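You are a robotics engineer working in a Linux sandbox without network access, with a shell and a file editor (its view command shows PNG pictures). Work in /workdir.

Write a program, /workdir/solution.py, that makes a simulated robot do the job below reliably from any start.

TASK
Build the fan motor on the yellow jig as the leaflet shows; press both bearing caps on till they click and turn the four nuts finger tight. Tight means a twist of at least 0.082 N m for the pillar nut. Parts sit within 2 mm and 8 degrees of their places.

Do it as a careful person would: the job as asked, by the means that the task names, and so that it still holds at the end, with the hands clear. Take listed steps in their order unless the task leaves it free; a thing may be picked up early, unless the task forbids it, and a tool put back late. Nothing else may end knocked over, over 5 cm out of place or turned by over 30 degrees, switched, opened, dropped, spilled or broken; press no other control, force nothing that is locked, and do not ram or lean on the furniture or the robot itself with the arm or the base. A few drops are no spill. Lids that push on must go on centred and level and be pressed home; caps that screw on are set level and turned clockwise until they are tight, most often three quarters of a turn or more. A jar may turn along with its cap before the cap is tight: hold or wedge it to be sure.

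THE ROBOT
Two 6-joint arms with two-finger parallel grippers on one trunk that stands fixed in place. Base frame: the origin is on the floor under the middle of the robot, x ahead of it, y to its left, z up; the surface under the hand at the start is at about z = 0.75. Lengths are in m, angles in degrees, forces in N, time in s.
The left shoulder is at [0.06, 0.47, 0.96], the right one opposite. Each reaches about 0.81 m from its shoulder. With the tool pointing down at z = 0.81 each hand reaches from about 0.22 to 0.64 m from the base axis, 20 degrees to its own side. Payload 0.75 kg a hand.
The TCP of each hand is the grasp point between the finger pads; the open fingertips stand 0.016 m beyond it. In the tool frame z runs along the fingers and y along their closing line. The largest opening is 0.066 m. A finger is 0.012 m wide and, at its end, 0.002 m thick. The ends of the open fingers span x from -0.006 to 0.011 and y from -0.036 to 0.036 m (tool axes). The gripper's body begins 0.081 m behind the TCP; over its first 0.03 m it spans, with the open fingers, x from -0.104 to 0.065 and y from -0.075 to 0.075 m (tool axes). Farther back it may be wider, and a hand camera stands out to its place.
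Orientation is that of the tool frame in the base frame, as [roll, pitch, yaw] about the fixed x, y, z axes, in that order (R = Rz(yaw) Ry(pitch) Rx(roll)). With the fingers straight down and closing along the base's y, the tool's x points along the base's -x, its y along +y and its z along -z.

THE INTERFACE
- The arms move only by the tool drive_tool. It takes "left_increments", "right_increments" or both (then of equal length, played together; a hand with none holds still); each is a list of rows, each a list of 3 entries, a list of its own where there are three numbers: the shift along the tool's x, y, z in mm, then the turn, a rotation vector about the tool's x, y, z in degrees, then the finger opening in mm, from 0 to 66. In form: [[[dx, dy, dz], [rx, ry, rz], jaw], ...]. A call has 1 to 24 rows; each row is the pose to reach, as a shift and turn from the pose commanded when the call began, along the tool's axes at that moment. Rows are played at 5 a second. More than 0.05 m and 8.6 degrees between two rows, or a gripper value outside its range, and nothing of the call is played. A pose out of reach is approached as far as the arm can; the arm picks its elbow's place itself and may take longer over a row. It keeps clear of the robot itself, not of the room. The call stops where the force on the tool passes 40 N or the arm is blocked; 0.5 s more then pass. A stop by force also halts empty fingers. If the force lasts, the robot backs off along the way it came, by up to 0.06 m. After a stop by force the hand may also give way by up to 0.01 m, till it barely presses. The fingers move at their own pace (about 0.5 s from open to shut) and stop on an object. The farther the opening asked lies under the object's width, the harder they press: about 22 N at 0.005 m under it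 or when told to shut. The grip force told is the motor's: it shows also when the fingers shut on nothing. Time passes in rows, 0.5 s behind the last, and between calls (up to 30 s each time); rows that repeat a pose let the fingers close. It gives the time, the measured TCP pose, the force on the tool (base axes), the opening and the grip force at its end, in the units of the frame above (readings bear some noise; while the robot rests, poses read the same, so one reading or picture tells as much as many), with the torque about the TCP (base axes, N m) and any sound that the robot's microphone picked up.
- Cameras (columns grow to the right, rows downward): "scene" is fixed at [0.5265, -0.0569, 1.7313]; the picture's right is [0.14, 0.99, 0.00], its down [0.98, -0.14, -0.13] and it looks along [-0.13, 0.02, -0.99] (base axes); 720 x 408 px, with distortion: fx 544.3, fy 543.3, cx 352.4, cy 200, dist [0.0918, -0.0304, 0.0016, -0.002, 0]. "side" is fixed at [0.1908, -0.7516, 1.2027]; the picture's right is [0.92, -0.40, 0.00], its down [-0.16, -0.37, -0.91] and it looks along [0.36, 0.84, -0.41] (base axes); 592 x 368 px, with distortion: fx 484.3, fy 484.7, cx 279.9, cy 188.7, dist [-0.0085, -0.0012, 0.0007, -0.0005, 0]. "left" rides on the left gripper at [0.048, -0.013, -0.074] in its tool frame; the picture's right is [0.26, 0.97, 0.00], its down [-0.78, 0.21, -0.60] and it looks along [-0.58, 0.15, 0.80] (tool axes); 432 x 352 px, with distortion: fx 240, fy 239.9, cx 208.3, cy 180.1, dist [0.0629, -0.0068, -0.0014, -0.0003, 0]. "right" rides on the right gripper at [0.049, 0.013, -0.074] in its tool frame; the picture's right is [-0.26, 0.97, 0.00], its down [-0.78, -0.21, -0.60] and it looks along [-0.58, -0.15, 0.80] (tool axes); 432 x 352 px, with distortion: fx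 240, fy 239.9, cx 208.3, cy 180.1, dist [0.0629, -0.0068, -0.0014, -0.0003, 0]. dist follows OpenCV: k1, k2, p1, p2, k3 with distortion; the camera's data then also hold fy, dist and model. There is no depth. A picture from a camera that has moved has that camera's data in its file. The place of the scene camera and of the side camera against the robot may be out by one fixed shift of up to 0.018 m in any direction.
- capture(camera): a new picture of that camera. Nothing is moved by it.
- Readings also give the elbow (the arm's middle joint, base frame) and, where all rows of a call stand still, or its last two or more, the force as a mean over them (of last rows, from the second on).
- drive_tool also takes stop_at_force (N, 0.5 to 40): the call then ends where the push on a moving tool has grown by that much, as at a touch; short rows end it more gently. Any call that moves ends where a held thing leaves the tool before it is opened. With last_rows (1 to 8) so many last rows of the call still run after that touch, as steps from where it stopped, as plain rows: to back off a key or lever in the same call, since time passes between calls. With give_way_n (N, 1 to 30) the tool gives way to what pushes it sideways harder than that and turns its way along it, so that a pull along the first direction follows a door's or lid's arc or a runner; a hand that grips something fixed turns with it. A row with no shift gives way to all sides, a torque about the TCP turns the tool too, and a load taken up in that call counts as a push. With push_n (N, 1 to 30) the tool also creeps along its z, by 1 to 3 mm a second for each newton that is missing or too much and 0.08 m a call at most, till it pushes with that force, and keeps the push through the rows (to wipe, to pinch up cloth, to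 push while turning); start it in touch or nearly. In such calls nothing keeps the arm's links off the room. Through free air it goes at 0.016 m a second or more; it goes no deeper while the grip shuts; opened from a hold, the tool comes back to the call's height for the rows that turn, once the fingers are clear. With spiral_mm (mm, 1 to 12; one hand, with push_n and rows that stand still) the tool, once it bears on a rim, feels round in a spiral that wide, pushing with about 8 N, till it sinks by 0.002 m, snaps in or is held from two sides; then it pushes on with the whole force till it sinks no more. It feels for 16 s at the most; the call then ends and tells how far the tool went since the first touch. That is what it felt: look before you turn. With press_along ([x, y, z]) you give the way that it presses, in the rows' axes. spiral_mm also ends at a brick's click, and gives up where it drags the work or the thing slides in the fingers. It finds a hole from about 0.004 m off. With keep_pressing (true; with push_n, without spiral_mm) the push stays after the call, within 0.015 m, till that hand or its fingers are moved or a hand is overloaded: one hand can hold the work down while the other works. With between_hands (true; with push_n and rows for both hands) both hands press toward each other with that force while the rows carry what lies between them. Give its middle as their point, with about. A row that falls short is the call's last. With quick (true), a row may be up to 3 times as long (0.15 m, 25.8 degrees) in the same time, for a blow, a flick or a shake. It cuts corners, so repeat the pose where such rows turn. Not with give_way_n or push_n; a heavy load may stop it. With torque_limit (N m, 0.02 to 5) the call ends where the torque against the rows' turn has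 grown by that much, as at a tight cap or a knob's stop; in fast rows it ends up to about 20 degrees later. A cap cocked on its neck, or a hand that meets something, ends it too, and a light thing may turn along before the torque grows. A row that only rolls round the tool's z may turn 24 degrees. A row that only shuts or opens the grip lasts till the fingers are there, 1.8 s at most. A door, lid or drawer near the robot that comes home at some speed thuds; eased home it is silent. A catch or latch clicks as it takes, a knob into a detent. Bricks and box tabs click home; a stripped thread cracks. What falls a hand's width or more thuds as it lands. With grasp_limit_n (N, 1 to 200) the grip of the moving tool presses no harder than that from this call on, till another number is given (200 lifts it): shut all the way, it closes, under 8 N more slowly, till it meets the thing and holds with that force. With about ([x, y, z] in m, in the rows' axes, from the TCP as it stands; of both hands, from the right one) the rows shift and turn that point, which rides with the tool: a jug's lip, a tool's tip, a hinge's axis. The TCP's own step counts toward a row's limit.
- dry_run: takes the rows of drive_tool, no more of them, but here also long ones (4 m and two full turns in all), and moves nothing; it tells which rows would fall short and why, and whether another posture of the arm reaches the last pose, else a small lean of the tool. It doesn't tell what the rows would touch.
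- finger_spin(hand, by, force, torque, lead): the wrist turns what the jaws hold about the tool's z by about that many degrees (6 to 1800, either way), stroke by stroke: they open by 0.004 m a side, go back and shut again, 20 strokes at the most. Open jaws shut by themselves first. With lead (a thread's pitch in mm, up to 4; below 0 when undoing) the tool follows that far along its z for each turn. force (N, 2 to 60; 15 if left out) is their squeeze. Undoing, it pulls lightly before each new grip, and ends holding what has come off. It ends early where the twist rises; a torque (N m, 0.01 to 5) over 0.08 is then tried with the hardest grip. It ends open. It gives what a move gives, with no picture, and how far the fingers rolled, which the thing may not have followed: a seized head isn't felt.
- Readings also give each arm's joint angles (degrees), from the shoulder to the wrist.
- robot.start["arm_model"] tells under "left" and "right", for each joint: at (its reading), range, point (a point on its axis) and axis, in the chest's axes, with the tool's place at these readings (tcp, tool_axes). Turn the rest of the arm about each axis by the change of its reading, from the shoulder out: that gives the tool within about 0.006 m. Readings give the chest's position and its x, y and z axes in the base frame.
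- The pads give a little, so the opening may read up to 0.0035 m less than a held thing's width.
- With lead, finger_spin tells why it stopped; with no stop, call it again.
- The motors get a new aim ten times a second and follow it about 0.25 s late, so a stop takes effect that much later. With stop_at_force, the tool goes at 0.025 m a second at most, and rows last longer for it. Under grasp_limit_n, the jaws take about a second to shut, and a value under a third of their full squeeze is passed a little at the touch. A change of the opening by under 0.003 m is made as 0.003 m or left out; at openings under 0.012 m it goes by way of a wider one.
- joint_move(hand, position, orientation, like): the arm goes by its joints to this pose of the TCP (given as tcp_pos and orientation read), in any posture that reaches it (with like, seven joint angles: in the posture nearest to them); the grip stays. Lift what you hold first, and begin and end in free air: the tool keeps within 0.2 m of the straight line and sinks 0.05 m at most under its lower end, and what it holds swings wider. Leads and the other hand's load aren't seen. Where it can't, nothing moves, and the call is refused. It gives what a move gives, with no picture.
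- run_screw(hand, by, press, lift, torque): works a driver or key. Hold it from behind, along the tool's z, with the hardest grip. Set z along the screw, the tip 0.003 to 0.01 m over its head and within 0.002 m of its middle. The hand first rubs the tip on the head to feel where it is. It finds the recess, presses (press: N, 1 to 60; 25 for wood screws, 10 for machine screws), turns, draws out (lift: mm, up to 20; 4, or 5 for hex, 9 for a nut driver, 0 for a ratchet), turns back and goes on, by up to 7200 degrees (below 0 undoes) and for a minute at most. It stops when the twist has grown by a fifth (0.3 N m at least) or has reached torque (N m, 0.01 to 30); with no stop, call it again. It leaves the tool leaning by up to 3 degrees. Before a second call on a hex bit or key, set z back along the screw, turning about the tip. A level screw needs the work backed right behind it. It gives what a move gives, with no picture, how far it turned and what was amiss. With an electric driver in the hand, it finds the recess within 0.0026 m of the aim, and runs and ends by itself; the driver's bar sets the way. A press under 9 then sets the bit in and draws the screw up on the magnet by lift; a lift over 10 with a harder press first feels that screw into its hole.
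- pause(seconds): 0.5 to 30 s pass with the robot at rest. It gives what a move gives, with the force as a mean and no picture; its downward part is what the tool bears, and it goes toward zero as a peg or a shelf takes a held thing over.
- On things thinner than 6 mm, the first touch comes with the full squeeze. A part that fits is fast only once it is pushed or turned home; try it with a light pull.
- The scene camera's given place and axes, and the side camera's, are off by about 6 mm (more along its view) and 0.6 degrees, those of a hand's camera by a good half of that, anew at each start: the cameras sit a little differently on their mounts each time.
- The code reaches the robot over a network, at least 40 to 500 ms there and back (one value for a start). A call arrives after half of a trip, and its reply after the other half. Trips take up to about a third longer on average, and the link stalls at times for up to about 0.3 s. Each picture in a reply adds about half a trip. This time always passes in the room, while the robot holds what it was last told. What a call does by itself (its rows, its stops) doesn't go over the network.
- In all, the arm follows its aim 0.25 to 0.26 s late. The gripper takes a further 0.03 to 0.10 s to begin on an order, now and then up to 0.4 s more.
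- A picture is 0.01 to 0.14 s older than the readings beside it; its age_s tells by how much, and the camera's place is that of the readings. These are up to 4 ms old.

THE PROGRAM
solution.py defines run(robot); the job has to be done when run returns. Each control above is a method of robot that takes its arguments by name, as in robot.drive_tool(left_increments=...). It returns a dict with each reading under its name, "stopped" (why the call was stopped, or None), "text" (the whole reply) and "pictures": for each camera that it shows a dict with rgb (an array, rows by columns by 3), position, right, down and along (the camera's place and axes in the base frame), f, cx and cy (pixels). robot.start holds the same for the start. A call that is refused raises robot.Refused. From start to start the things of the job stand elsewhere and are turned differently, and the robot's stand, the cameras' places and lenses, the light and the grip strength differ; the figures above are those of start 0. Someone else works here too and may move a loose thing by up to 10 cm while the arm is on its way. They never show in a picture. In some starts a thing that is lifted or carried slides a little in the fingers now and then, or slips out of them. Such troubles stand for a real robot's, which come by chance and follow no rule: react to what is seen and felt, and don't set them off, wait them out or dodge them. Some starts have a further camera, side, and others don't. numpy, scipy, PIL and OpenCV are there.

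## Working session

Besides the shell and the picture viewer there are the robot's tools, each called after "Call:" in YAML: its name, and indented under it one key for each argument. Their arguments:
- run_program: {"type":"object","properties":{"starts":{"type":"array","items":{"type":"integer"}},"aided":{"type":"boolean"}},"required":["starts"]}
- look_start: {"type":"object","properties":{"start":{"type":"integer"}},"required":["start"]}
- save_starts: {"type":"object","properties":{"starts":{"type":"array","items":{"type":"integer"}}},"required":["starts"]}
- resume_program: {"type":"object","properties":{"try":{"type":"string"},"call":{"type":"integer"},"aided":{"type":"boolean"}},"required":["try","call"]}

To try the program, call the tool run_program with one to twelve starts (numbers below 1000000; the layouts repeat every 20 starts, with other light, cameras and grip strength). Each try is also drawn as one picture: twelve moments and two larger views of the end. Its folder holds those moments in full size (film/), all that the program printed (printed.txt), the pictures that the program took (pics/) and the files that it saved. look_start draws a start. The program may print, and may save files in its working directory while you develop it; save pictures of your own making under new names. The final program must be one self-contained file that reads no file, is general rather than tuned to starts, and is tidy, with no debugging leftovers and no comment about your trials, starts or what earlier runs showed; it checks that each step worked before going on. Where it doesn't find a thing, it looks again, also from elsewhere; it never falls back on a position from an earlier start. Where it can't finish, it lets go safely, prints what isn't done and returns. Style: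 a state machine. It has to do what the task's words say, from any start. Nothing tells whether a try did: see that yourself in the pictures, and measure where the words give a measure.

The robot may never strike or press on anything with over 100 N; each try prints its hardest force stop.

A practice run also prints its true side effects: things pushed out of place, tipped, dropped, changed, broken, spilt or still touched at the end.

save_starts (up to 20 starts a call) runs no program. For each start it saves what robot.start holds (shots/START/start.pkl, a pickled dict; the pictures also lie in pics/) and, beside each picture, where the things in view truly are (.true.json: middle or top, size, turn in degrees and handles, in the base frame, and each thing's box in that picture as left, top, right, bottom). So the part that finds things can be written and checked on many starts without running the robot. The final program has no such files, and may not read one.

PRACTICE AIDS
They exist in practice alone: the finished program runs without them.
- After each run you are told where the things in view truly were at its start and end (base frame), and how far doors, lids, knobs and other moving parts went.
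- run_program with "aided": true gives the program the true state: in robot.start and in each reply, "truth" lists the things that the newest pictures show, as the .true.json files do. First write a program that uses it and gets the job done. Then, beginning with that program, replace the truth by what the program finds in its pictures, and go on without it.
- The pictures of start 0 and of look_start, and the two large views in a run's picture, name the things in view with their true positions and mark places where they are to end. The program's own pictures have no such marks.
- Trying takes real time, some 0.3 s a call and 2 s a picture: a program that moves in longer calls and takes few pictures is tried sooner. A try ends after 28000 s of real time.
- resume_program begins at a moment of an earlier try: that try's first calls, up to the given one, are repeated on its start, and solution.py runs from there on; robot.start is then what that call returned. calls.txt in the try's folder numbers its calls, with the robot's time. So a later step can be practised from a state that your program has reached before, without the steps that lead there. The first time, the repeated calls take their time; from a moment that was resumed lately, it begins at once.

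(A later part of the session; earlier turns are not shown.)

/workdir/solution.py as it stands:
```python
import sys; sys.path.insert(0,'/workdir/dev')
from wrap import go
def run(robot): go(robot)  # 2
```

Call:
run_program:
  starts: [141,142,143,144,145,146,147,148,149,150,151,152]

```text
start 141: the program ran to its end; ended at 2368 s after 1115 calls; force stops 0; side effects: none; picture: runs/056_start141/film.png
truly, at the start (base frame, m): rear end bell middle [0.475, 0.075, 0.768], turned -90.0 degrees; front end bell middle [0.475, -0.195, 0.769], turned -90.0 degrees; stator middle [0.585, 0.075, 0.778], turned -90.0 degrees; armature middle [0.595, 0.165, 0.825], turned -90.0 degrees; nylon spacer middle [0.595, 0.215, 0.764], turned -90.0 degrees; shaft bush middle [0.455, 0.155, 0.763], turned -90.0 degrees; felt ring middle [0.455, 0.208, 0.762], turned -90.0 degrees; shaft bush middle [0.455, -0.275, 0.763], turned -90.0 degrees; felt ring middle [0.455, -0.328, 0.762], turned -90.0 degrees; fibre washer middle [0.57, -0.175, 0.769], turned -90.0 degrees; fibre washer middle [0.57, -0.223, 0.769], turned -90.0 degrees; fibre washer middle [0.57, -0.271, 0.769], turned -90.0 degrees; fibre washer middle [0.57, -0.319, 0.769], turned -90.0 degrees; bearing cap middle [0.515, 0.175, 0.764], turned -90.0 degrees; bearing cap middle [0.515, -0.295, 0.764], turned -90.0 degrees; pillar nut middle [0.62, -0.175, 0.769], turned -90.0 degrees
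truly, at the end (base frame, m): rear end bell middle [0.521, -0.059, 0.792], turned -90.0 degrees; front end bell middle [0.521, -0.059, 0.833], turned 180.0 degrees; stator middle [0.522, -0.059, 0.812], turned -90.0 degrees; armature middle [0.521, -0.059, 0.833], turned -125.0 degrees; nylon spacer middle [0.522, -0.059, 0.83], turned -73.0 degrees; shaft bush middle [0.522, -0.059, 0.791], turned -48.0 degrees; felt ring middle [0.521, -0.059, 0.792], turned -63.0 degrees; shaft bush middle [0.522, -0.059, 0.847], turned -30.0 degrees; felt ring middle [0.522, -0.059, 0.848], turned -120.0 degrees; fibre washer middle [0.499, -0.081, 0.843], turned -81.0 degrees; fibre washer middle [0.544, -0.081, 0.843], turned -61.0 degrees; fibre washer middle [0.543, -0.036, 0.843], turned -97.0 degrees; bearing cap middle [0.521, -0.059, 0.793], turned -62.0 degrees; bearing cap middle [0.521, -0.059, 0.849], turned -26.0 degrees; pillar nut middle [0.498, -0.082, 0.854], turned -65.0 degrees; pillar nut middle [0.498, -0.037, 0.854], turned -85.0 degrees
a bush has been moved
pick, step 2: the bush is not where it was
fit, step 8: the right arm stopped short: stopped in row 6 (right hand): the held thing left the tool; the commanded pose is now the measured one
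check, step 8: the front bell is not seen in its place
not done: nothing
END 1115 2367.4 done 19

start 142: the program ran to its end; ended at 2294 s after 1225 calls; force stops 0; side effects: none; picture: runs/056_start142/film.png
truly, at the start (base frame, m): rear end bell middle [0.475, 0.075, 0.768], turned -90.0 degrees; front end bell middle [0.475, -0.195, 0.769], turned -90.0 degrees; stator middle [0.585, 0.075, 0.778], turned -90.0 degrees; armature middle [0.595, 0.165, 0.825], turned -90.0 degrees; nylon spacer middle [0.595, 0.215, 0.764], turned -90.0 degrees; shaft bush middle [0.455, 0.155, 0.763], turned -90.0 degrees; felt ring middle [0.455, 0.208, 0.762], turned -90.0 degrees; shaft bush middle [0.455, -0.275, 0.763], turned -90.0 degrees; felt ring middle [0.455, -0.328, 0.762], turned -90.0 degrees; fibre washer middle [0.57, -0.175, 0.769], turned -90.0 degrees; fibre washer middle [0.57, -0.223, 0.769], turned -90.0 degrees; fibre washer middle [0.57, -0.271, 0.769], turned -90.0 degrees; fibre washer middle [0.57, -0.319, 0.769], turned -90.0 degrees; bearing cap middle [0.515, 0.175, 0.764], turned -90.0 degrees; bearing cap middle [0.515, -0.295, 0.764], turned -90.0 degrees; pillar nut middle [0.62, -0.175, 0.769], turned -90.0 degrees
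truly, at the end (base frame, m): rear end bell middle [0.522, -0.06, 0.792], turned -92.0 degrees; front end bell middle [0.522, -0.059, 0.833], turned -91.0 degrees; stator middle [0.522, -0.059, 0.812], turned -91.0 degrees; armature middle [0.522, -0.059, 0.833], turned -95.0 degrees; nylon spacer middle [0.522, -0.06, 0.831], turned -84.0 degrees; shaft bush middle [0.522, -0.059, 0.791], turned -76.0 degrees; felt ring middle [0.522, -0.06, 0.792], turned -62.0 degrees; shaft bush middle [0.522, -0.059, 0.847], turned -28.0 degrees; felt ring middle [0.522, -0.058, 0.848], turned -16.0 degrees; fibre washer middle [0.499, -0.081, 0.843], turned -76.0 degrees; fibre washer middle [0.544, -0.082, 0.843], turned -30.0 degrees; fibre washer middle [0.545, -0.038, 0.843], turned -34.0 degrees; bearing cap middle [0.521, -0.06, 0.794], turned -65.0 degrees; bearing cap middle [0.522, -0.059, 0.849], turned -30.0 degrees; pillar nut middle [0.499, -0.081, 0.854], turned -47.0 degrees; pillar nut middle [0.5, -0.036, 0.854], turned -151.0 degrees
not done: nothing
END 1225 2294.0 done 19

start 143: the program ran to its end; ended at 1014 s after 500 calls; force stops 0; side effects: none; picture: runs/056_start143/film.png
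truly, at the start (base frame, m): rear end bell middle [0.475, 0.075, 0.768], turned -90.0 degrees; front end bell middle [0.475, -0.195, 0.769], turned -90.0 degrees; stator middle [0.585, 0.075, 0.778], turned -90.0 degrees; armature middle [0.595, 0.165, 0.825], turned -90.0 degrees; nylon spacer middle [0.595, 0.215, 0.764], turned -90.0 degrees; shaft bush middle [0.455, 0.155, 0.763], turned -90.0 degrees; felt ring middle [0.455, 0.208, 0.762], turned -90.0 degrees; shaft bush middle [0.455, -0.275, 0.763], turned -90.0 degrees; felt ring middle [0.455, -0.328, 0.762], turned -90.0 degrees; fibre washer middle [0.57, -0.175, 0.769], turned -90.0 degrees; fibre washer middle [0.57, -0.223, 0.769], turned -90.0 degrees; fibre washer middle [0.57, -0.271, 0.769], turned -90.0 degrees; fibre washer middle [0.57, -0.319, 0.769], turned -90.0 degrees; bearing cap middle [0.515, 0.175, 0.764], turned -90.0 degrees; bearing cap middle [0.515, -0.295, 0.764], turned -90.0 degrees; pillar nut middle [0.62, -0.175, 0.769], turned -90.0 degrees
truly, at the end (base frame, m): rear end bell middle [0.521, -0.061, 0.792], turned -90.0 degrees; front end bell middle [0.482, -0.16, 0.769], turned -83.0 degrees; stator middle [0.521, -0.06, 0.812], turned -90.0 degrees; armature middle [0.522, -0.06, 0.833], turned -121.0 degrees; nylon spacer middle [0.522, -0.059, 0.83], turned -76.0 degrees; shaft bush middle [0.521, -0.06, 0.791], turned -139.0 degrees; felt ring middle [0.521, -0.06, 0.792], turned -141.0 degrees; shaft bush middle [0.522, -0.06, 0.842], turned -112.0 degrees; felt ring middle [0.522, -0.06, 0.828], turned -103.0 degrees; fibre washer middle [0.57, -0.175, 0.769], turned -90.0 degrees; fibre washer middle [0.57, -0.223, 0.769], turned -90.0 degrees; fibre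 washer middle [0.57, -0.271, 0.769], turned -90.0 degrees; fibre washer middle [0.57, -0.319, 0.769], turned -90.0 degrees; bearing cap middle [0.521, -0.061, 0.793], turned -62.0 degrees; bearing cap middle [0.515, -0.295, 0.764], turned -90.0 degrees; pillar nut middle [0.62, -0.175, 0.769], turned -90.0 degrees
fit, step 8: the right arm stopped short: stopped in row 7 (right hand): the held thing left the tool; the commanded pose is now the measured one
check, step 8: the front bell is not seen in its place
fit, step 8: the right arm stopped short: stopped in row 6 (right hand): the held thing left the tool; the commanded pose is now the measured one
check, step 10: the felt is not seen in its place
find, step 10: no felt is to be seen
find, step 10: no felt is to be seen
not done: felt, cap, washer, washer, washer, washer, nut, nut, nut, nut
END 500 1013.6 done 9

start 144: the program ran to its end; ended at 1807 s after 960 calls; force stops 0; side effects: none; picture: runs/056_start144/film.png
truly, at the start (base frame, m): rear end bell middle [0.475, 0.075, 0.768], turned -90.0 degrees; front end bell middle [0.475, -0.195, 0.769], turned -90.0 degrees; stator middle [0.585, 0.075, 0.778], turned -90.0 degrees; armature middle [0.595, 0.165, 0.825], turned -90.0 degrees; nylon spacer middle [0.595, 0.215, 0.764], turned -90.0 degrees; shaft bush middle [0.455, 0.155, 0.763], turned -90.0 degrees; felt ring middle [0.455, 0.208, 0.762], turned -90.0 degrees; shaft bush middle [0.455, -0.275, 0.763], turned -90.0 degrees; felt ring middle [0.455, -0.328, 0.762], turned -90.0 degrees; fibre washer middle [0.57, -0.175, 0.769], turned -90.0 degrees; fibre washer middle [0.57, -0.223, 0.769], turned -90.0 degrees; fibre washer middle [0.57, -0.271, 0.769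], turned -90.0 degrees; fibre washer middle [0.57, -0.319, 0.769], turned -90.0 degrees; bearing cap middle [0.515, 0.175, 0.764], turned -90.0 degrees; bearing cap middle [0.515, -0.295, 0.764], turned -90.0 degrees; pillar nut middle [0.62, -0.175, 0.769], turned -90.0 degrees
truly, at the end (base frame, m): rear end bell middle [0.522, -0.057, 0.792], turned -88.0 degrees; front end bell middle [0.522, -0.057, 0.833], turned -88.0 degrees; stator middle [0.522, -0.057, 0.812], turned -88.0 degrees; armature middle [0.521, -0.057, 0.833], turned -117.0 degrees; nylon spacer middle [0.522, -0.057, 0.83], turned -79.0 degrees; shaft bush middle [0.521, -0.057, 0.791], turned -65.0 degrees; felt ring middle [0.521, -0.057, 0.792], turned -133.0 degrees; shaft bush middle [0.522, -0.057, 0.847], turned -120.0 degrees; felt ring middle [0.522, -0.057, 0.848], turned -118.0 degrees; fibre washer middle [0.501, -0.082, 0.843], turned -73.0 degrees; fibre washer middle [0.499, -0.036, 0.843], turned -109.0 degrees; fibre washer middle [0.546, -0.079, 0.843], turned -38.0 degrees; bearing cap middle [0.522, -0.057, 0.793], turned -133.0 degrees; bearing cap middle [0.522, -0.057, 0.849], turned -106.0 degrees; pillar nut middle [0.62, -0.175, 0.769], turned -90.0 degrees; pillar nut middle [0.498, -0.037, 0.859], turned -159.0 degrees
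thread, step 18: the right arm stopped short: None
run_down, step 18: the right arm stopped short: None
recover, step 18: the left arm stopped short: None
recover, step 18: the left arm stopped short: None
recover, step 18: the left arm stopped short: None
recover, step 18: the left arm stopped short: None
recover, step 18: the left arm stopped short: None
check, step 18: the nut is not seen on its rod
not done: nut, nut
END 960 1807.0 done 17

start 145: the program ran to its end; ended at 2133 s after 1113 calls; force stops 0; side effects: none; picture: runs/056_start145/film.png
truly, at the start (base frame, m): rear end bell middle [0.475, 0.075, 0.768], turned -90.0 degrees; front end bell middle [0.475, -0.195, 0.769], turned -90.0 degrees; stator middle [0.585, 0.075, 0.778], turned -90.0 degrees; armature middle [0.595, 0.165, 0.825], turned -90.0 degrees; nylon spacer middle [0.595, 0.215, 0.764], turned -90.0 degrees; shaft bush middle [0.455, 0.155, 0.763], turned -90.0 degrees; felt ring middle [0.455, 0.208, 0.762], turned -90.0 degrees; shaft bush middle [0.455, -0.275, 0.763], turned -90.0 degrees; felt ring middle [0.455, -0.328, 0.762], turned -90.0 degrees; fibre washer middle [0.57, -0.175, 0.769], turned -90.0 degrees; fibre washer middle [0.57, -0.223, 0.769], turned -90.0 degrees; fibre washer middle [0.57, -0.271, 0.769], turned -90.0 degrees; fibre washer middle [0.57, -0.319, 0.769], turned -90.0 degrees; bearing cap middle [0.515, 0.175, 0.764], turned -90.0 degrees; bearing cap middle [0.515, -0.295, 0.764], turned -90.0 degrees; pillar nut middle [0.62, -0.175, 0.769], turned -90.0 degrees
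truly, at the end (base frame, m): rear end bell middle [0.521, -0.06, 0.792], turned -90.0 degrees; front end bell middle [0.522, -0.059, 0.833], turned -90.0 degrees; stator middle [0.522, -0.06, 0.812], turned -90.0 degrees; armature middle [0.522, -0.06, 0.833], turned -120.0 degrees; nylon spacer middle [0.522, -0.06, 0.83], turned -77.0 degrees; shaft bush middle [0.522, -0.059, 0.791], turned -78.0 degrees; felt ring middle [0.522, -0.06, 0.792], turned -60.0 degrees; shaft bush middle [0.522, -0.06, 0.847], turned -27.0 degrees; felt ring middle [0.523, -0.059, 0.848], turned -26.0 degrees; fibre washer middle [0.499, -0.082, 0.843], turned -78.0 degrees; fibre washer middle [0.543, -0.082, 0.843], turned -43.0 degrees; fibre washer middle [0.544, -0.038, 0.843], turned -35.0 degrees; bearing cap middle [0.521, -0.06, 0.793], turned -68.0 degrees; bearing cap middle [0.522, -0.059, 0.848], turned -34.0 degrees; pillar nut middle [0.499, -0.082, 0.854], turned -84.0 degrees; pillar nut middle [0.499, -0.037, 0.854], turned -102.0 degrees
not done: nothing
END 1113 2132.9 done 19

start 146: the program ran to its end; ended at 2282 s after 1140 calls; force stops 0; side effects: none; picture: runs/056_start146/film.png
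truly, at the start (base frame, m): rear end bell middle [0.475, 0.075, 0.768], turned -90.0 degrees; front end bell middle [0.475, -0.195, 0.769], turned -90.0 degrees; stator middle [0.585, 0.075, 0.778], turned -90.0 degrees; armature middle [0.595, 0.165, 0.825], turned -90.0 degrees; nylon spacer middle [0.595, 0.215, 0.764], turned -90.0 degrees; shaft bush middle [0.455, 0.155, 0.763], turned -90.0 degrees; felt ring middle [0.455, 0.208, 0.762], turned -90.0 degrees; shaft bush middle [0.455, -0.275, 0.763], turned -90.0 degrees; felt ring middle [0.455, -0.328, 0.762], turned -90.0 degrees; fibre washer middle [0.57, -0.175, 0.769], turned -90.0 degrees; fibre washer middle [0.57, -0.223, 0.769], turned -90.0 degrees; fibre washer middle [0.57, -0.271, 0.769], turned -90.0 degrees; fibre washer middle [0.57, -0.319, 0.769], turned -90.0 degrees; bearing cap middle [0.515, 0.175, 0.764], turned -90.0 degrees; bearing cap middle [0.515, -0.295, 0.764], turned -90.0 degrees; pillar nut middle [0.62, -0.175, 0.769], turned -90.0 degrees
truly, at the end (base frame, m): rear end bell middle [0.522, -0.06, 0.792], turned -91.0 degrees; front end bell middle [0.522, -0.059, 0.833], turned -90.0 degrees; stator middle [0.522, -0.059, 0.812], turned -90.0 degrees; armature middle [0.523, -0.059, 0.833], turned -120.0 degrees; nylon spacer middle [0.523, -0.06, 0.83], turned -76.0 degrees; shaft bush middle [0.522, -0.059, 0.791], turned -137.0 degrees; felt ring middle [0.522, -0.059, 0.792], turned -60.0 degrees; shaft bush middle [0.523, -0.059, 0.847], turned -120.0 degrees; felt ring middle [0.523, -0.059, 0.848], turned -28.0 degrees; fibre washer middle [0.499, -0.082, 0.843], turned -73.0 degrees; fibre washer middle [0.5, -0.037, 0.843], turned -112.0 degrees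; fibre washer middle [0.543, -0.082, 0.843], turned -38.0 degrees; fibre washer middle [0.544, -0.037, 0.843], turned -31.0 degrees; bearing cap middle [0.522, -0.06, 0.793], turned -62.0 degrees; bearing cap middle [0.522, -0.059, 0.849], turned -35.0 degrees; pillar nut middle [0.499, -0.082, 0.854], turned -70.0 degrees
a cap has been moved
pick, step 11: the cap is not where it was
not done: nothing
END 1140 2281.9 done 19

start 147: the program ran to its end; ended at 1029 s after 686 calls; force stops 0; side effects: none; picture: runs/056_start147/film.png
truly, at the start (base frame, m): rear end bell middle [0.475, 0.075, 0.768], turned -90.0 degrees; front end bell middle [0.475, -0.195, 0.769], turned -90.0 degrees; stator middle [0.585, 0.075, 0.778], turned -90.0 degrees; armature middle [0.595, 0.165, 0.825], turned -90.0 degrees; nylon spacer middle [0.595, 0.215, 0.764], turned -90.0 degrees; shaft bush middle [0.455, 0.155, 0.763], turned -90.0 degrees; felt ring middle [0.455, 0.208, 0.762], turned -90.0 degrees; shaft bush middle [0.455, -0.275, 0.763], turned -90.0 degrees; felt ring middle [0.455, -0.328, 0.762], turned -90.0 degrees; fibre washer middle [0.57, -0.175, 0.769], turned -90.0 degrees; fibre washer middle [0.57, -0.223, 0.769], turned -90.0 degrees; fibre washer middle [0.57, -0.271, 0.769], turned -90.0 degrees; fibre washer middle [0.57, -0.319, 0.769], turned -90.0 degrees; bearing cap middle [0.515, 0.175, 0.764], turned -90.0 degrees; bearing cap middle [0.515, -0.295, 0.764], turned -90.0 degrees; pillar nut middle [0.62, -0.175, 0.769], turned -90.0 degrees
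truly, at the end (base frame, m): rear end bell middle [0.52, -0.06, 0.792], turned -90.0 degrees; front end bell middle [0.521, -0.06, 0.833], turned -90.0 degrees; stator middle [0.521, -0.06, 0.812], turned -90.0 degrees; armature middle [0.521, -0.06, 0.833], turned -140.0 degrees; nylon spacer middle [0.521, -0.06, 0.83], turned -78.0 degrees; shaft bush middle [0.521, -0.06, 0.791], turned -74.0 degrees; felt ring middle [0.52, -0.06, 0.792], turned -60.0 degrees; shaft bush middle [0.521, -0.06, 0.847], turned -33.0 degrees; felt ring middle [0.521, -0.06, 0.848], turned -36.0 degrees; fibre washer middle [0.497, -0.038, 0.843], turned -107.0 degrees; fibre washer middle [0.542, -0.083, 0.843], turned -38.0 degrees; bearing cap middle [0.52, -0.06, 0.793], turned -67.0 degrees; bearing cap middle [0.521, -0.06, 0.849], turned -38.0 degrees; pillar nut middle [0.62, -0.175, 0.769], turned -90.0 degrees; pillar nut middle [0.62, -0.223, 0.769], turned -90.0 degrees; pillar nut middle [0.62, -0.271, 0.769], turned -90.0 degrees
check, step 12: the washer is not seen in its place
find, step 15: no washer is to be seen
find, step 15: no washer is to be seen
not done: washer, nut, nut, nut, nut
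END 686 1028.6 done 14

start 148: the program ran to its end; ended at 2148 s after 1203 calls; force stops 0; side effects: none; picture: runs/056_start148/film.png
truly, at the start (base frame, m): rear end bell middle [0.475, 0.075, 0.768], turned -90.0 degrees; front end bell middle [0.475, -0.195, 0.769], turned -90.0 degrees; stator middle [0.585, 0.075, 0.778], turned -90.0 degrees; armature middle [0.595, 0.165, 0.825], turned -90.0 degrees; nylon spacer middle [0.595, 0.215, 0.764], turned -90.0 degrees; shaft bush middle [0.455, 0.155, 0.763], turned -90.0 degrees; felt ring middle [0.455, 0.208, 0.762], turned -90.0 degrees; shaft bush middle [0.455, -0.275, 0.763], turned -90.0 degrees; felt ring middle [0.455, -0.328, 0.762], turned -90.0 degrees; fibre washer middle [0.57, -0.175, 0.769], turned -90.0 degrees; fibre washer middle [0.57, -0.223, 0.769], turned -90.0 degrees; fibre washer middle [0.57, -0.271, 0.769], turned -90.0 degrees; fibre washer middle [0.57, -0.319, 0.769], turned -90.0 degrees; bearing cap middle [0.515, 0.175, 0.764], turned -90.0 degrees; bearing cap middle [0.515, -0.295, 0.764], turned -90.0 degrees; pillar nut middle [0.62, -0.175, 0.769], turned -90.0 degrees
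truly, at the end (base frame, m): rear end bell middle [0.521, -0.059, 0.792], turned -91.0 degrees; front end bell middle [0.521, -0.06, 0.833], turned -91.0 degrees; stator middle [0.522, -0.059, 0.812], turned -91.0 degrees; armature middle [0.521, -0.059, 0.833], turned -160.0 degrees; nylon spacer middle [0.521, -0.059, 0.83], turned -71.0 degrees; shaft bush middle [0.521, -0.059, 0.791], turned -87.0 degrees; felt ring middle [0.521, -0.059, 0.792], turned -61.0 degrees; shaft bush middle [0.521, -0.06, 0.847], turned -31.0 degrees; felt ring middle [0.521, -0.059, 0.848], turned -116.0 degrees; fibre washer middle [0.499, -0.082, 0.843], turned -78.0 degrees; fibre washer middle [0.499, -0.037, 0.843], turned -105.0 degrees; fibre washer middle [0.543, -0.038, 0.843], turned -41.0 degrees; bearing cap middle [0.521, -0.059, 0.793], turned -139.0 degrees; bearing cap middle [0.521, -0.06, 0.848], turned -34.0 degrees; pillar nut middle [0.498, -0.082, 0.854], turned -84.0 degrees; pillar nut middle [0.499, -0.037, 0.854], turned -165.0 degrees
not done: nothing
END 1203 2148.1 done 19

start 149: the program ran to its end; ended at 2464 s after 1213 calls; force stops 0; side effects: none; picture: runs/056_start149/film.png
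truly, at the start (base frame, m): rear end bell middle [0.475, 0.075, 0.768], turned -90.0 degrees; front end bell middle [0.475, -0.195, 0.769], turned -90.0 degrees; stator middle [0.585, 0.075, 0.778], turned -90.0 degrees; armature middle [0.595, 0.165, 0.825], turned -90.0 degrees; nylon spacer middle [0.595, 0.215, 0.764], turned -90.0 degrees; shaft bush middle [0.455, 0.155, 0.763], turned -90.0 degrees; felt ring middle [0.455, 0.208, 0.762], turned -90.0 degrees; shaft bush middle [0.455, -0.275, 0.763], turned -90.0 degrees; felt ring middle [0.455, -0.328, 0.762], turned -90.0 degrees; fibre washer middle [0.57, -0.175, 0.769], turned -90.0 degrees; fibre washer middle [0.57, -0.223, 0.769], turned -90.0 degrees; fibre washer middle [0.57, -0.271, 0.769], turned -90.0 degrees; fibre washer middle [0.57, -0.319, 0.769], turned -90.0 degrees; bearing cap middle [0.515, 0.175, 0.764], turned -90.0 degrees; bearing cap middle [0.515, -0.295, 0.764], turned -90.0 degrees; pillar nut middle [0.62, -0.175, 0.769], turned -90.0 degrees
truly, at the end (base frame, m): rear end bell middle [0.524, -0.046, 0.792], turned -69.0 degrees; front end bell middle [0.524, -0.045, 0.833], turned -69.0 degrees; stator middle [0.524, -0.045, 0.812], turned -69.0 degrees; armature middle [0.525, -0.046, 0.833], turned -74.0 degrees; nylon spacer middle [0.525, -0.045, 0.83], turned -58.0 degrees; shaft bush middle [0.524, -0.046, 0.791], turned -50.0 degrees; felt ring middle [0.524, -0.046, 0.792], turned -48.0 degrees; shaft bush middle [0.525, -0.045, 0.847], turned -15.0 degrees; felt ring middle [0.524, -0.045, 0.848], turned -9.0 degrees; fibre washer middle [0.511, -0.075, 0.843], turned -61.0 degrees; fibre washer middle [0.495, -0.033, 0.843], turned -78.0 degrees;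 fibre washer middle [0.552, -0.058, 0.843], turned -46.0 degrees; fibre washer middle [0.536, -0.017, 0.843], turned -19.0 degrees; bearing cap middle [0.524, -0.046, 0.793], turned -45.0 degrees; bearing cap middle [0.524, -0.045, 0.848], turned -18.0 degrees; pillar nut middle [0.511, -0.075, 0.854], turned -22.0 degrees
a nut has been moved
pick, step 18: the nut is not where it was
not done: nothing
END 1213 2463.7 done 19

start 150: the program ran to its end; ended at 2563 s after 1172 calls; force stops 0; side effects: none; picture: runs/056_start150/film.png
truly, at the start (base frame, m): rear end bell middle [0.475, 0.075, 0.768], turned -90.0 degrees; front end bell middle [0.475, -0.195, 0.769], turned -90.0 degrees; stator middle [0.585, 0.075, 0.778], turned -90.0 degrees; armature middle [0.595, 0.165, 0.825], turned -90.0 degrees; nylon spacer middle [0.595, 0.215, 0.764], turned -90.0 degrees; shaft bush middle [0.455, 0.155, 0.763], turned -90.0 degrees; felt ring middle [0.455, 0.208, 0.762], turned -90.0 degrees; shaft bush middle [0.455, -0.275, 0.763], turned -90.0 degrees; felt ring middle [0.455, -0.328, 0.762], turned -90.0 degrees; fibre washer middle [0.57, -0.175, 0.769], turned -90.0 degrees; fibre washer middle [0.57, -0.223, 0.769], turned -90.0 degrees; fibre washer middle [0.57, -0.271, 0.769], turned -90.0 degrees; fibre washer middle [0.57, -0.319, 0.769], turned -90.0 degrees; bearing cap middle [0.515, 0.175, 0.764], turned -90.0 degrees; bearing cap middle [0.515, -0.295, 0.764], turned -90.0 degrees; pillar nut middle [0.62, -0.175, 0.769], turned -90.0 degrees
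truly, at the end (base frame, m): rear end bell middle [0.522, -0.059, 0.792], turned -90.0 degrees; front end bell middle [0.522, -0.059, 0.833], turned -90.0 degrees; stator middle [0.523, -0.059, 0.812], turned -90.0 degrees; armature middle [0.523, -0.06, 0.833], turned -122.0 degrees; nylon spacer middle [0.523, -0.059, 0.83], turned -70.0 degrees; shaft bush middle [0.523, -0.06, 0.791], turned -140.0 degrees; felt ring middle [0.523, -0.059, 0.792], turned -60.0 degrees; shaft bush middle [0.523, -0.059, 0.847], turned -83.0 degrees; felt ring middle [0.523, -0.059, 0.848], turned -111.0 degrees; fibre washer middle [0.5, -0.083, 0.843], turned -68.0 degrees; fibre washer middle [0.5, -0.037, 0.843], turned -106.0 degrees; fibre washer middle [0.544, -0.082, 0.843], turned -48.0 degrees; fibre washer middle [0.545, -0.037, 0.843], turned -35.0 degrees; bearing cap middle [0.522, -0.059, 0.793], turned -141.0 degrees; bearing cap middle [0.522, -0.059, 0.848], turned -100.0 degrees; pillar nut middle [0.5, -0.082, 0.854], turned -80.0 degrees
not done: nothing
END 1172 2562.5 done 19

start 151: the program ran to its end; ended at 2204 s after 1169 calls; force stops 0; side effects: none; picture: runs/056_start151/film.png
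truly, at the start (base frame, m): rear end bell middle [0.475, 0.075, 0.768], turned -90.0 degrees; front end bell middle [0.475, -0.195, 0.769], turned -90.0 degrees; stator middle [0.585, 0.075, 0.778], turned -90.0 degrees; armature middle [0.595, 0.165, 0.825], turned -90.0 degrees; nylon spacer middle [0.595, 0.215, 0.764], turned -90.0 degrees; shaft bush middle [0.455, 0.155, 0.763], turned -90.0 degrees; felt ring middle [0.455, 0.208, 0.762], turned -90.0 degrees; shaft bush middle [0.455, -0.275, 0.763], turned -90.0 degrees; felt ring middle [0.455, -0.328, 0.762], turned -90.0 degrees; fibre washer middle [0.57, -0.175, 0.769], turned -90.0 degrees; fibre washer middle [0.57, -0.223, 0.769], turned -90.0 degrees; fibre washer middle [0.57, -0.271, 0.769], turned -90.0 degrees; fibre washer middle [0.57, -0.319, 0.769], turned -90.0 degrees; bearing cap middle [0.515, 0.175, 0.764], turned -90.0 degrees; bearing cap middle [0.515, -0.295, 0.764], turned -90.0 degrees; pillar nut middle [0.62, -0.175, 0.769], turned -90.0 degrees
truly, at the end (base frame, m): rear end bell middle [0.522, -0.058, 0.792], turned -87.0 degrees; front end bell middle [0.523, -0.058, 0.833], turned -87.0 degrees; stator middle [0.523, -0.058, 0.812], turned -87.0 degrees; armature middle [0.523, -0.058, 0.833], turned -92.0 degrees; nylon spacer middle [0.523, -0.057, 0.83], turned -111.0 degrees; shaft bush middle [0.523, -0.057, 0.791], turned -66.0 degrees; felt ring middle [0.523, -0.057, 0.792], turned -62.0 degrees; shaft bush middle [0.523, -0.058, 0.847], turned -120.0 degrees; felt ring middle [0.524, -0.057, 0.848], turned -33.0 degrees; fibre washer middle [0.501, -0.081, 0.843], turned -79.0 degrees; fibre washer middle [0.546, -0.078, 0.843], turned -39.0 degrees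; fibre washer middle [0.544, -0.034, 0.843], turned -16.0 degrees; bearing cap middle [0.522, -0.058, 0.793], turned -65.0 degrees; bearing cap middle [0.523, -0.058, 0.848], turned -35.0 degrees; pillar nut middle [0.501, -0.082, 0.854], turned -25.0 degrees; pillar nut middle [0.499, -0.037, 0.854], turned -98.0 degrees
a spacer has been moved
pick, step 7: the spacer is not where it was
not done: nothing
END 1169 2203.8 done 19

start 152: the program ran to its end; ended at 2138 s after 1389 calls; force stops 0; side effects: none; picture: runs/056_start152/film.png
truly, at the start (base frame, m): rear end bell middle [0.475, 0.075, 0.768], turned -90.0 degrees; front end bell middle [0.475, -0.195, 0.769], turned -90.0 degrees; stator middle [0.585, 0.075, 0.778], turned -90.0 degrees; armature middle [0.595, 0.165, 0.825], turned -90.0 degrees; nylon spacer middle [0.595, 0.215, 0.764], turned -90.0 degrees; shaft bush middle [0.455, 0.155, 0.763], turned -90.0 degrees; felt ring middle [0.455, 0.208, 0.762], turned -90.0 degrees; shaft bush middle [0.455, -0.275, 0.763], turned -90.0 degrees; felt ring middle [0.455, -0.328, 0.762], turned -90.0 degrees; fibre washer middle [0.57, -0.175, 0.769], turned -90.0 degrees; fibre washer middle [0.57, -0.223, 0.769], turned -90.0 degrees; fibre washer middle [0.57, -0.271, 0.769], turned -90.0 degrees; fibre washer middle [0.57, -0.319, 0.769], turned -90.0 degrees; bearing cap middle [0.515, 0.175, 0.764], turned -90.0 degrees; bearing cap middle [0.515, -0.295, 0.764], turned -90.0 degrees; pillar nut middle [0.62, -0.175, 0.769], turned -90.0 degrees
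truly, at the end (base frame, m): rear end bell middle [0.524, -0.056, 0.792], turned -89.0 degrees; front end bell middle [0.525, -0.056, 0.833], turned -90.0 degrees; stator middle [0.525, -0.056, 0.812], turned -90.0 degrees; armature middle [0.525, -0.057, 0.833], turned -156.0 degrees; nylon spacer middle [0.525, -0.056, 0.83], turned -75.0 degrees; shaft bush middle [0.524, -0.057, 0.791], turned -134.0 degrees; felt ring middle [0.524, -0.057, 0.792], turned -59.0 degrees; shaft bush middle [0.525, -0.056, 0.847], turned -114.0 degrees; felt ring middle [0.524, -0.057, 0.848], turned -24.0 degrees; fibre washer middle [0.503, -0.079, 0.843], turned -55.0 degrees; fibre washer middle [0.502, -0.034, 0.843], turned -110.0 degrees; fibre washer middle [0.547, -0.078, 0.843], turned -47.0 degrees; fibre washer middle [0.547, -0.034, 0.843], turned -91.0 degrees; bearing cap middle [0.524, -0.056, 0.793], turned -58.0 degrees; bearing cap middle [0.525, -0.056, 0.849], turned -30.0 degrees; pillar nut middle [0.623, -0.172, 0.769], turned -90.0 degrees
a cap has been moved
pick, step 4: the cap is not where it was
tighten, step 17: the right arm stopped short: None
check, step 17: the nut is not seen on its rod
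fit, step 17: the nut does not go on
fit, step 17: the nut does not go on
fit, step 17: the nut does not go on
fit, step 17: the nut does not go on
fit, step 17: the nut does not go on
fit, step 17: the nut does not go on
not done: nut, nut, nut
END 1389 2137.9 done 16
```

```bash
cd /workdir; ls; wc -l src/*.py; ls runs | tail -15; cat build.py; cat dev/wrap.py
```

```text
build.py
dev
mont.py
pics
runs
see
shots
solution.py
src
start0
v
   66 src/a_geo.py
  394 src/b_vis.py
  351 src/c_arm.py
   61 src/d_parts.py
  146 src/e_plan.py
  237 src/f_map.py
  744 src/g_job.py
 1999 total
054_start139
054_start140
055_start130
056_start141
056_start142
056_start143
056_start144
056_start145
056_start146
056_start147
056_start148
056_start149
056_start150
056_start151
056_start152
import glob,sys
src='\n\n'.join(open(f).read().strip('\n')+'\n' for f in sorted(glob.glob('/workdir/src/*.py')))
open('/workdir/dev/core.py','w').write(src)
if len(sys.argv)>1: open('/workdir/solution.py','w').write(src)
"""dev wrapper round core.Job: logs, overlays, checkpoints"""
import pickle,sys,os,time,glob,traceback,builtins
from core import *
import core
np.set_printoptions(precision=2,suppress=True,linewidth=220)
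def log(*a): builtins.print(*a,file=open('log.txt','a'))
class Tap:
    def __init__(s,robot,n=0): s.r=robot; s.n=n; s.start=robot.start; s.Refused=robot.Refused; s.clock=0
    def __getstate__(s): return dict(n=s.n,clock=s.clock)
    def __setstate__(s,d): s.__dict__.update(d)
    def __getattr__(s,k):
        if k.startswith('__') or k in('r','n','clock'): raise AttributeError(k)
        f=getattr(s.r,k)
        def g(**kw):
            try: o=f(**kw)
            except s.Refused as e:
                s.n+=COUNT_REFUSED; builtins.print(s.n,k,'REFUSED',str(e)[:150],file=open('trace.txt','a')); raise
            s.n+=1
            if k!='capture':
                s.clock=o['clock']
                extra=[l for l in o['text'].split('\n') if not l.startswith(('clock','left_','right_','chest','stops so','stopped in','left joints','right joints'))]
                n=kw.get('hand') or ('left' if 'left_increments' in kw else 'right')
                builtins.print(s.n,k[:5],n[0],len(kw.get(n+'_increments',())),o['clock'],np.array(o[n+'_tcp_pos'])*1000,o[n+'_joint angles'],o[n+'_wrist_force'],o[n+'_wrist_torque'][2],o[n+'_finger_gap'],file=open('trace.txt','a'))
                s.__dict__.setdefault('rec',[]).append((o[n+'_wrist_torque'][2],o[n+'_finger_gap']*1000))
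                if extra or o['stopped']: log('   !!',s.n,k,str(o['stopped'])[:120],str(extra)[:300])
            return o
        return g
COUNT_REFUSED=1
def draw(view,bodies,others=(),s=2,crop=None,gamma=.7,span=2,flip=True):
    im=cv2.resize((255*(view.rgb[...,::-1]/255.)**gamma).astype(np.uint8),None,fx=s,fy=s,interpolation=cv2.INTER_CUBIC)
    if bodies:
      e=Edges(view,bodies,others).seek(span); r=e.misses()
      for uv,w,m in zip(e.uv,e.weight/np.maximum(e.share,1e-6),r):
        c=(0,255,0) if w>.3 and abs(m)<.7 else ((0,255,255) if w>.3 else (255,0,255))
        cv2.circle(im,tuple(np.round((uv+.5)*s-.5).astype(int)),0 if s<3 else 1,c,-1)
    if crop is not None:
        x,y,w,h=[int(v*s) for v in crop]; x=max(0,min(x,im.shape[1]-w)); y=max(0,min(y,im.shape[0]-h)); im=im[y:y+h,x:x+w]
    return np.ascontiguousarray(im[::-1,::-1]) if flip else im
View.__getstate__=lambda s:{k:v for k,v in s.__dict__.items() if k not in('img','gx','gy','nearest','tint','likenesses')}
def _set(s,d):
    s.__dict__.update(d); View.__init__(s,dict(rgb=s.rgb,f=s.focal[0],fy=s.focal[1],cx=s.centre[0],cy=s.centre[1],dist=s.dist),s.frame,s.screens)
View.__setstate__=_set
_settle=Arm.settle
def settle(a,*x,**k):
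    n=a.robot.n; m=_settle(a,*x,**k); log('   ',a.robot.n,'settle',a.name[0],a.robot.n-n,m); return m
Arm.settle=settle
_sink=Arm.sink
def sink(a,d):
    p=a.pose()[1]; _sink(a,d); log('   ',a.robot.n,'sink',round(d,1),a.pose()[1]-p,'F',a.force)
Arm.sink=sink
def say(*a): log('>>>',*a); (builtins.print(*a) if 'is done' not in str(a) else None)
core.print=say
class Dev(Job):
    keep=True
    def see(s,arms,*loose):
        before=[(b.R.copy(),b.p.copy()) for b in loose]
        os.makedirs('see',exist_ok=True)
        views=super().see(arms,*loose); T=s.bench.things; J=s.bench.jig.p
        t='    %d see'%s.robot.n
        for v in views:
            e=Edges(v,T).seek(1.5); d=v.tool.offset(); t+=' %s %.2f/%d sur %s %.1f'%(v.arm.name[0],*e.agreement(),d[:3].round(1),np.degrees(np.linalg.norm(d[3:])))
        for b,(R,p) in zip(loose,before):
            t+=' | %s %.2f %.2f %d moved %s %s at %s %s'%(b.name,*resemblance(views,b,T),(b.p-p).round(1),to_rv(b.R@R.T).round(0),(b.world()[1]-J).round(1),to_rv(b.world()[0]).round(0))
        log(t); s.last=views
        if s.keep: cv2.imwrite('see/%04d.jpg'%s.robot.n,np.hstack([draw(v,T) for v in views]),[1,88])
        return views
    def advance(s):
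        if s.state in(State.CHOOSE,State.FIT,State.TIGHTEN,State.THREAD,State.RUN_DOWN,State.RECOVER,State.PRESS,State.CHECK):
            s.last=None; os.makedirs('st',exist_ok=True); pickle.dump(s,open('st/%d.pkl'%s.robot.n,'wb'))
        log(s.robot.n,'t=%d'%s.robot.clock,s.state.name,s.done,STEPS[min(s.done,18)].name)
        was=s.state; r=super().advance()
        if was is State.CHOOSE and r is State.PICK: p=s.plan; log('    plan %.2f'%p.score,p.arm.name,p.part.p,p.tilt,round(p.take),round(p.give),p.spot)
        if was in(State.SURVEY,State.FIND) and s.bench: log('    map',s.bench.jig.p,round(bearing(s.bench.jig.R[:,0]),1),s.bench.mat.p,s.bench.mat_half,'missing',s.bench.missing(),[(b.name,*b.p.round().astype(int).tolist()[:2]) for b in s.bench.loose()])
        if s.done>=getattr(s,'until',99): return None
        return r
    def wrench(s):
        g=s.stroke; s.robot.rec=[]; r=super().wrench(); R=np.array(s.robot.rec[1:-1]).reshape(-1,2).T; log('   ',s.robot.n,'wrench',g.arm.name[0],np.round(g[1:]),'idle',round(s.idle,2),r,R[0],R[1].round(1)); return r
    def rehearse(s):
        r=super().rehearse(); log('   ',s.robot.n,'rehearsed',s.stroke.arm.name[0],np.round(s.stroke[1:]),s.stroke.arm.trim.ravel()); return r
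    def straddle(s):
        log('   ',s.robot.n,'straddle',s.stroke.arm.miss(*s.nut_pose(s.stroke.first))); super().straddle()
    def let_go(s,arm,jaw):
        log('   ',s.robot.n,'release at',round(s.held_height(),1),'low',s.step.low,arm.force); super().let_go(arm,jaw)
    def sight_nut(s,h):
        super().sight_nut(h); log('   ',s.robot.n,'nut height',round(s.plan.part.p[2],2),round(bearing(s.plan.part.R[:,0])%60),np.round(resemblance(s.last,s.plan.part,s.bench.things),2),'jig',s.bench.jig.p[:2],round(bearing(s.bench.jig.R[:,0]),1))
    def wiggle(s,p,*a):
        h=s.held_height(); super().wiggle(p,*a); log('   ',s.robot.n,'wiggled',round(h,1),'->',round(s.held_height(),1),s.plan.arm.force)
def go(robot,run=None,call=None,until=99,state=None):
    if run:
        j=pickle.load(open(glob.glob('/workdir/runs/%s*'%run)[0]+'/st/%d.pkl'%call,'rb')); t=j.robot; t.r,t.start,t.Refused=robot,robot.start,robot.Refused
        for b in j.bench.things: b.shape=KINDS[b.name].shape
        if 'built' in j.bench.__dict__:
            for b in j.bench.__dict__.pop('built')[1:]: b.move_to(j.bench.jig)
        if state: j.state=State[state]
    else: j=Dev(Tap(robot))
    j.until=until
    try: j.run()
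    except Exception: log(traceback.format_exc()); builtins.print(traceback.format_exc()[-700:])
    builtins.print('END',j.robot.n,j.robot.clock,'done',j.done)
def load(robot,run,call):
    j=pickle.load(open(glob.glob('/workdir/runs/%s*'%run)[0]+'/st/%d.pkl'%call,'rb')); t=j.robot; t.r,t.start,t.Refused=robot,robot.start,robot.Refused
    for b in j.bench.things: b.shape=KINDS[b.name].shape
    return j
```

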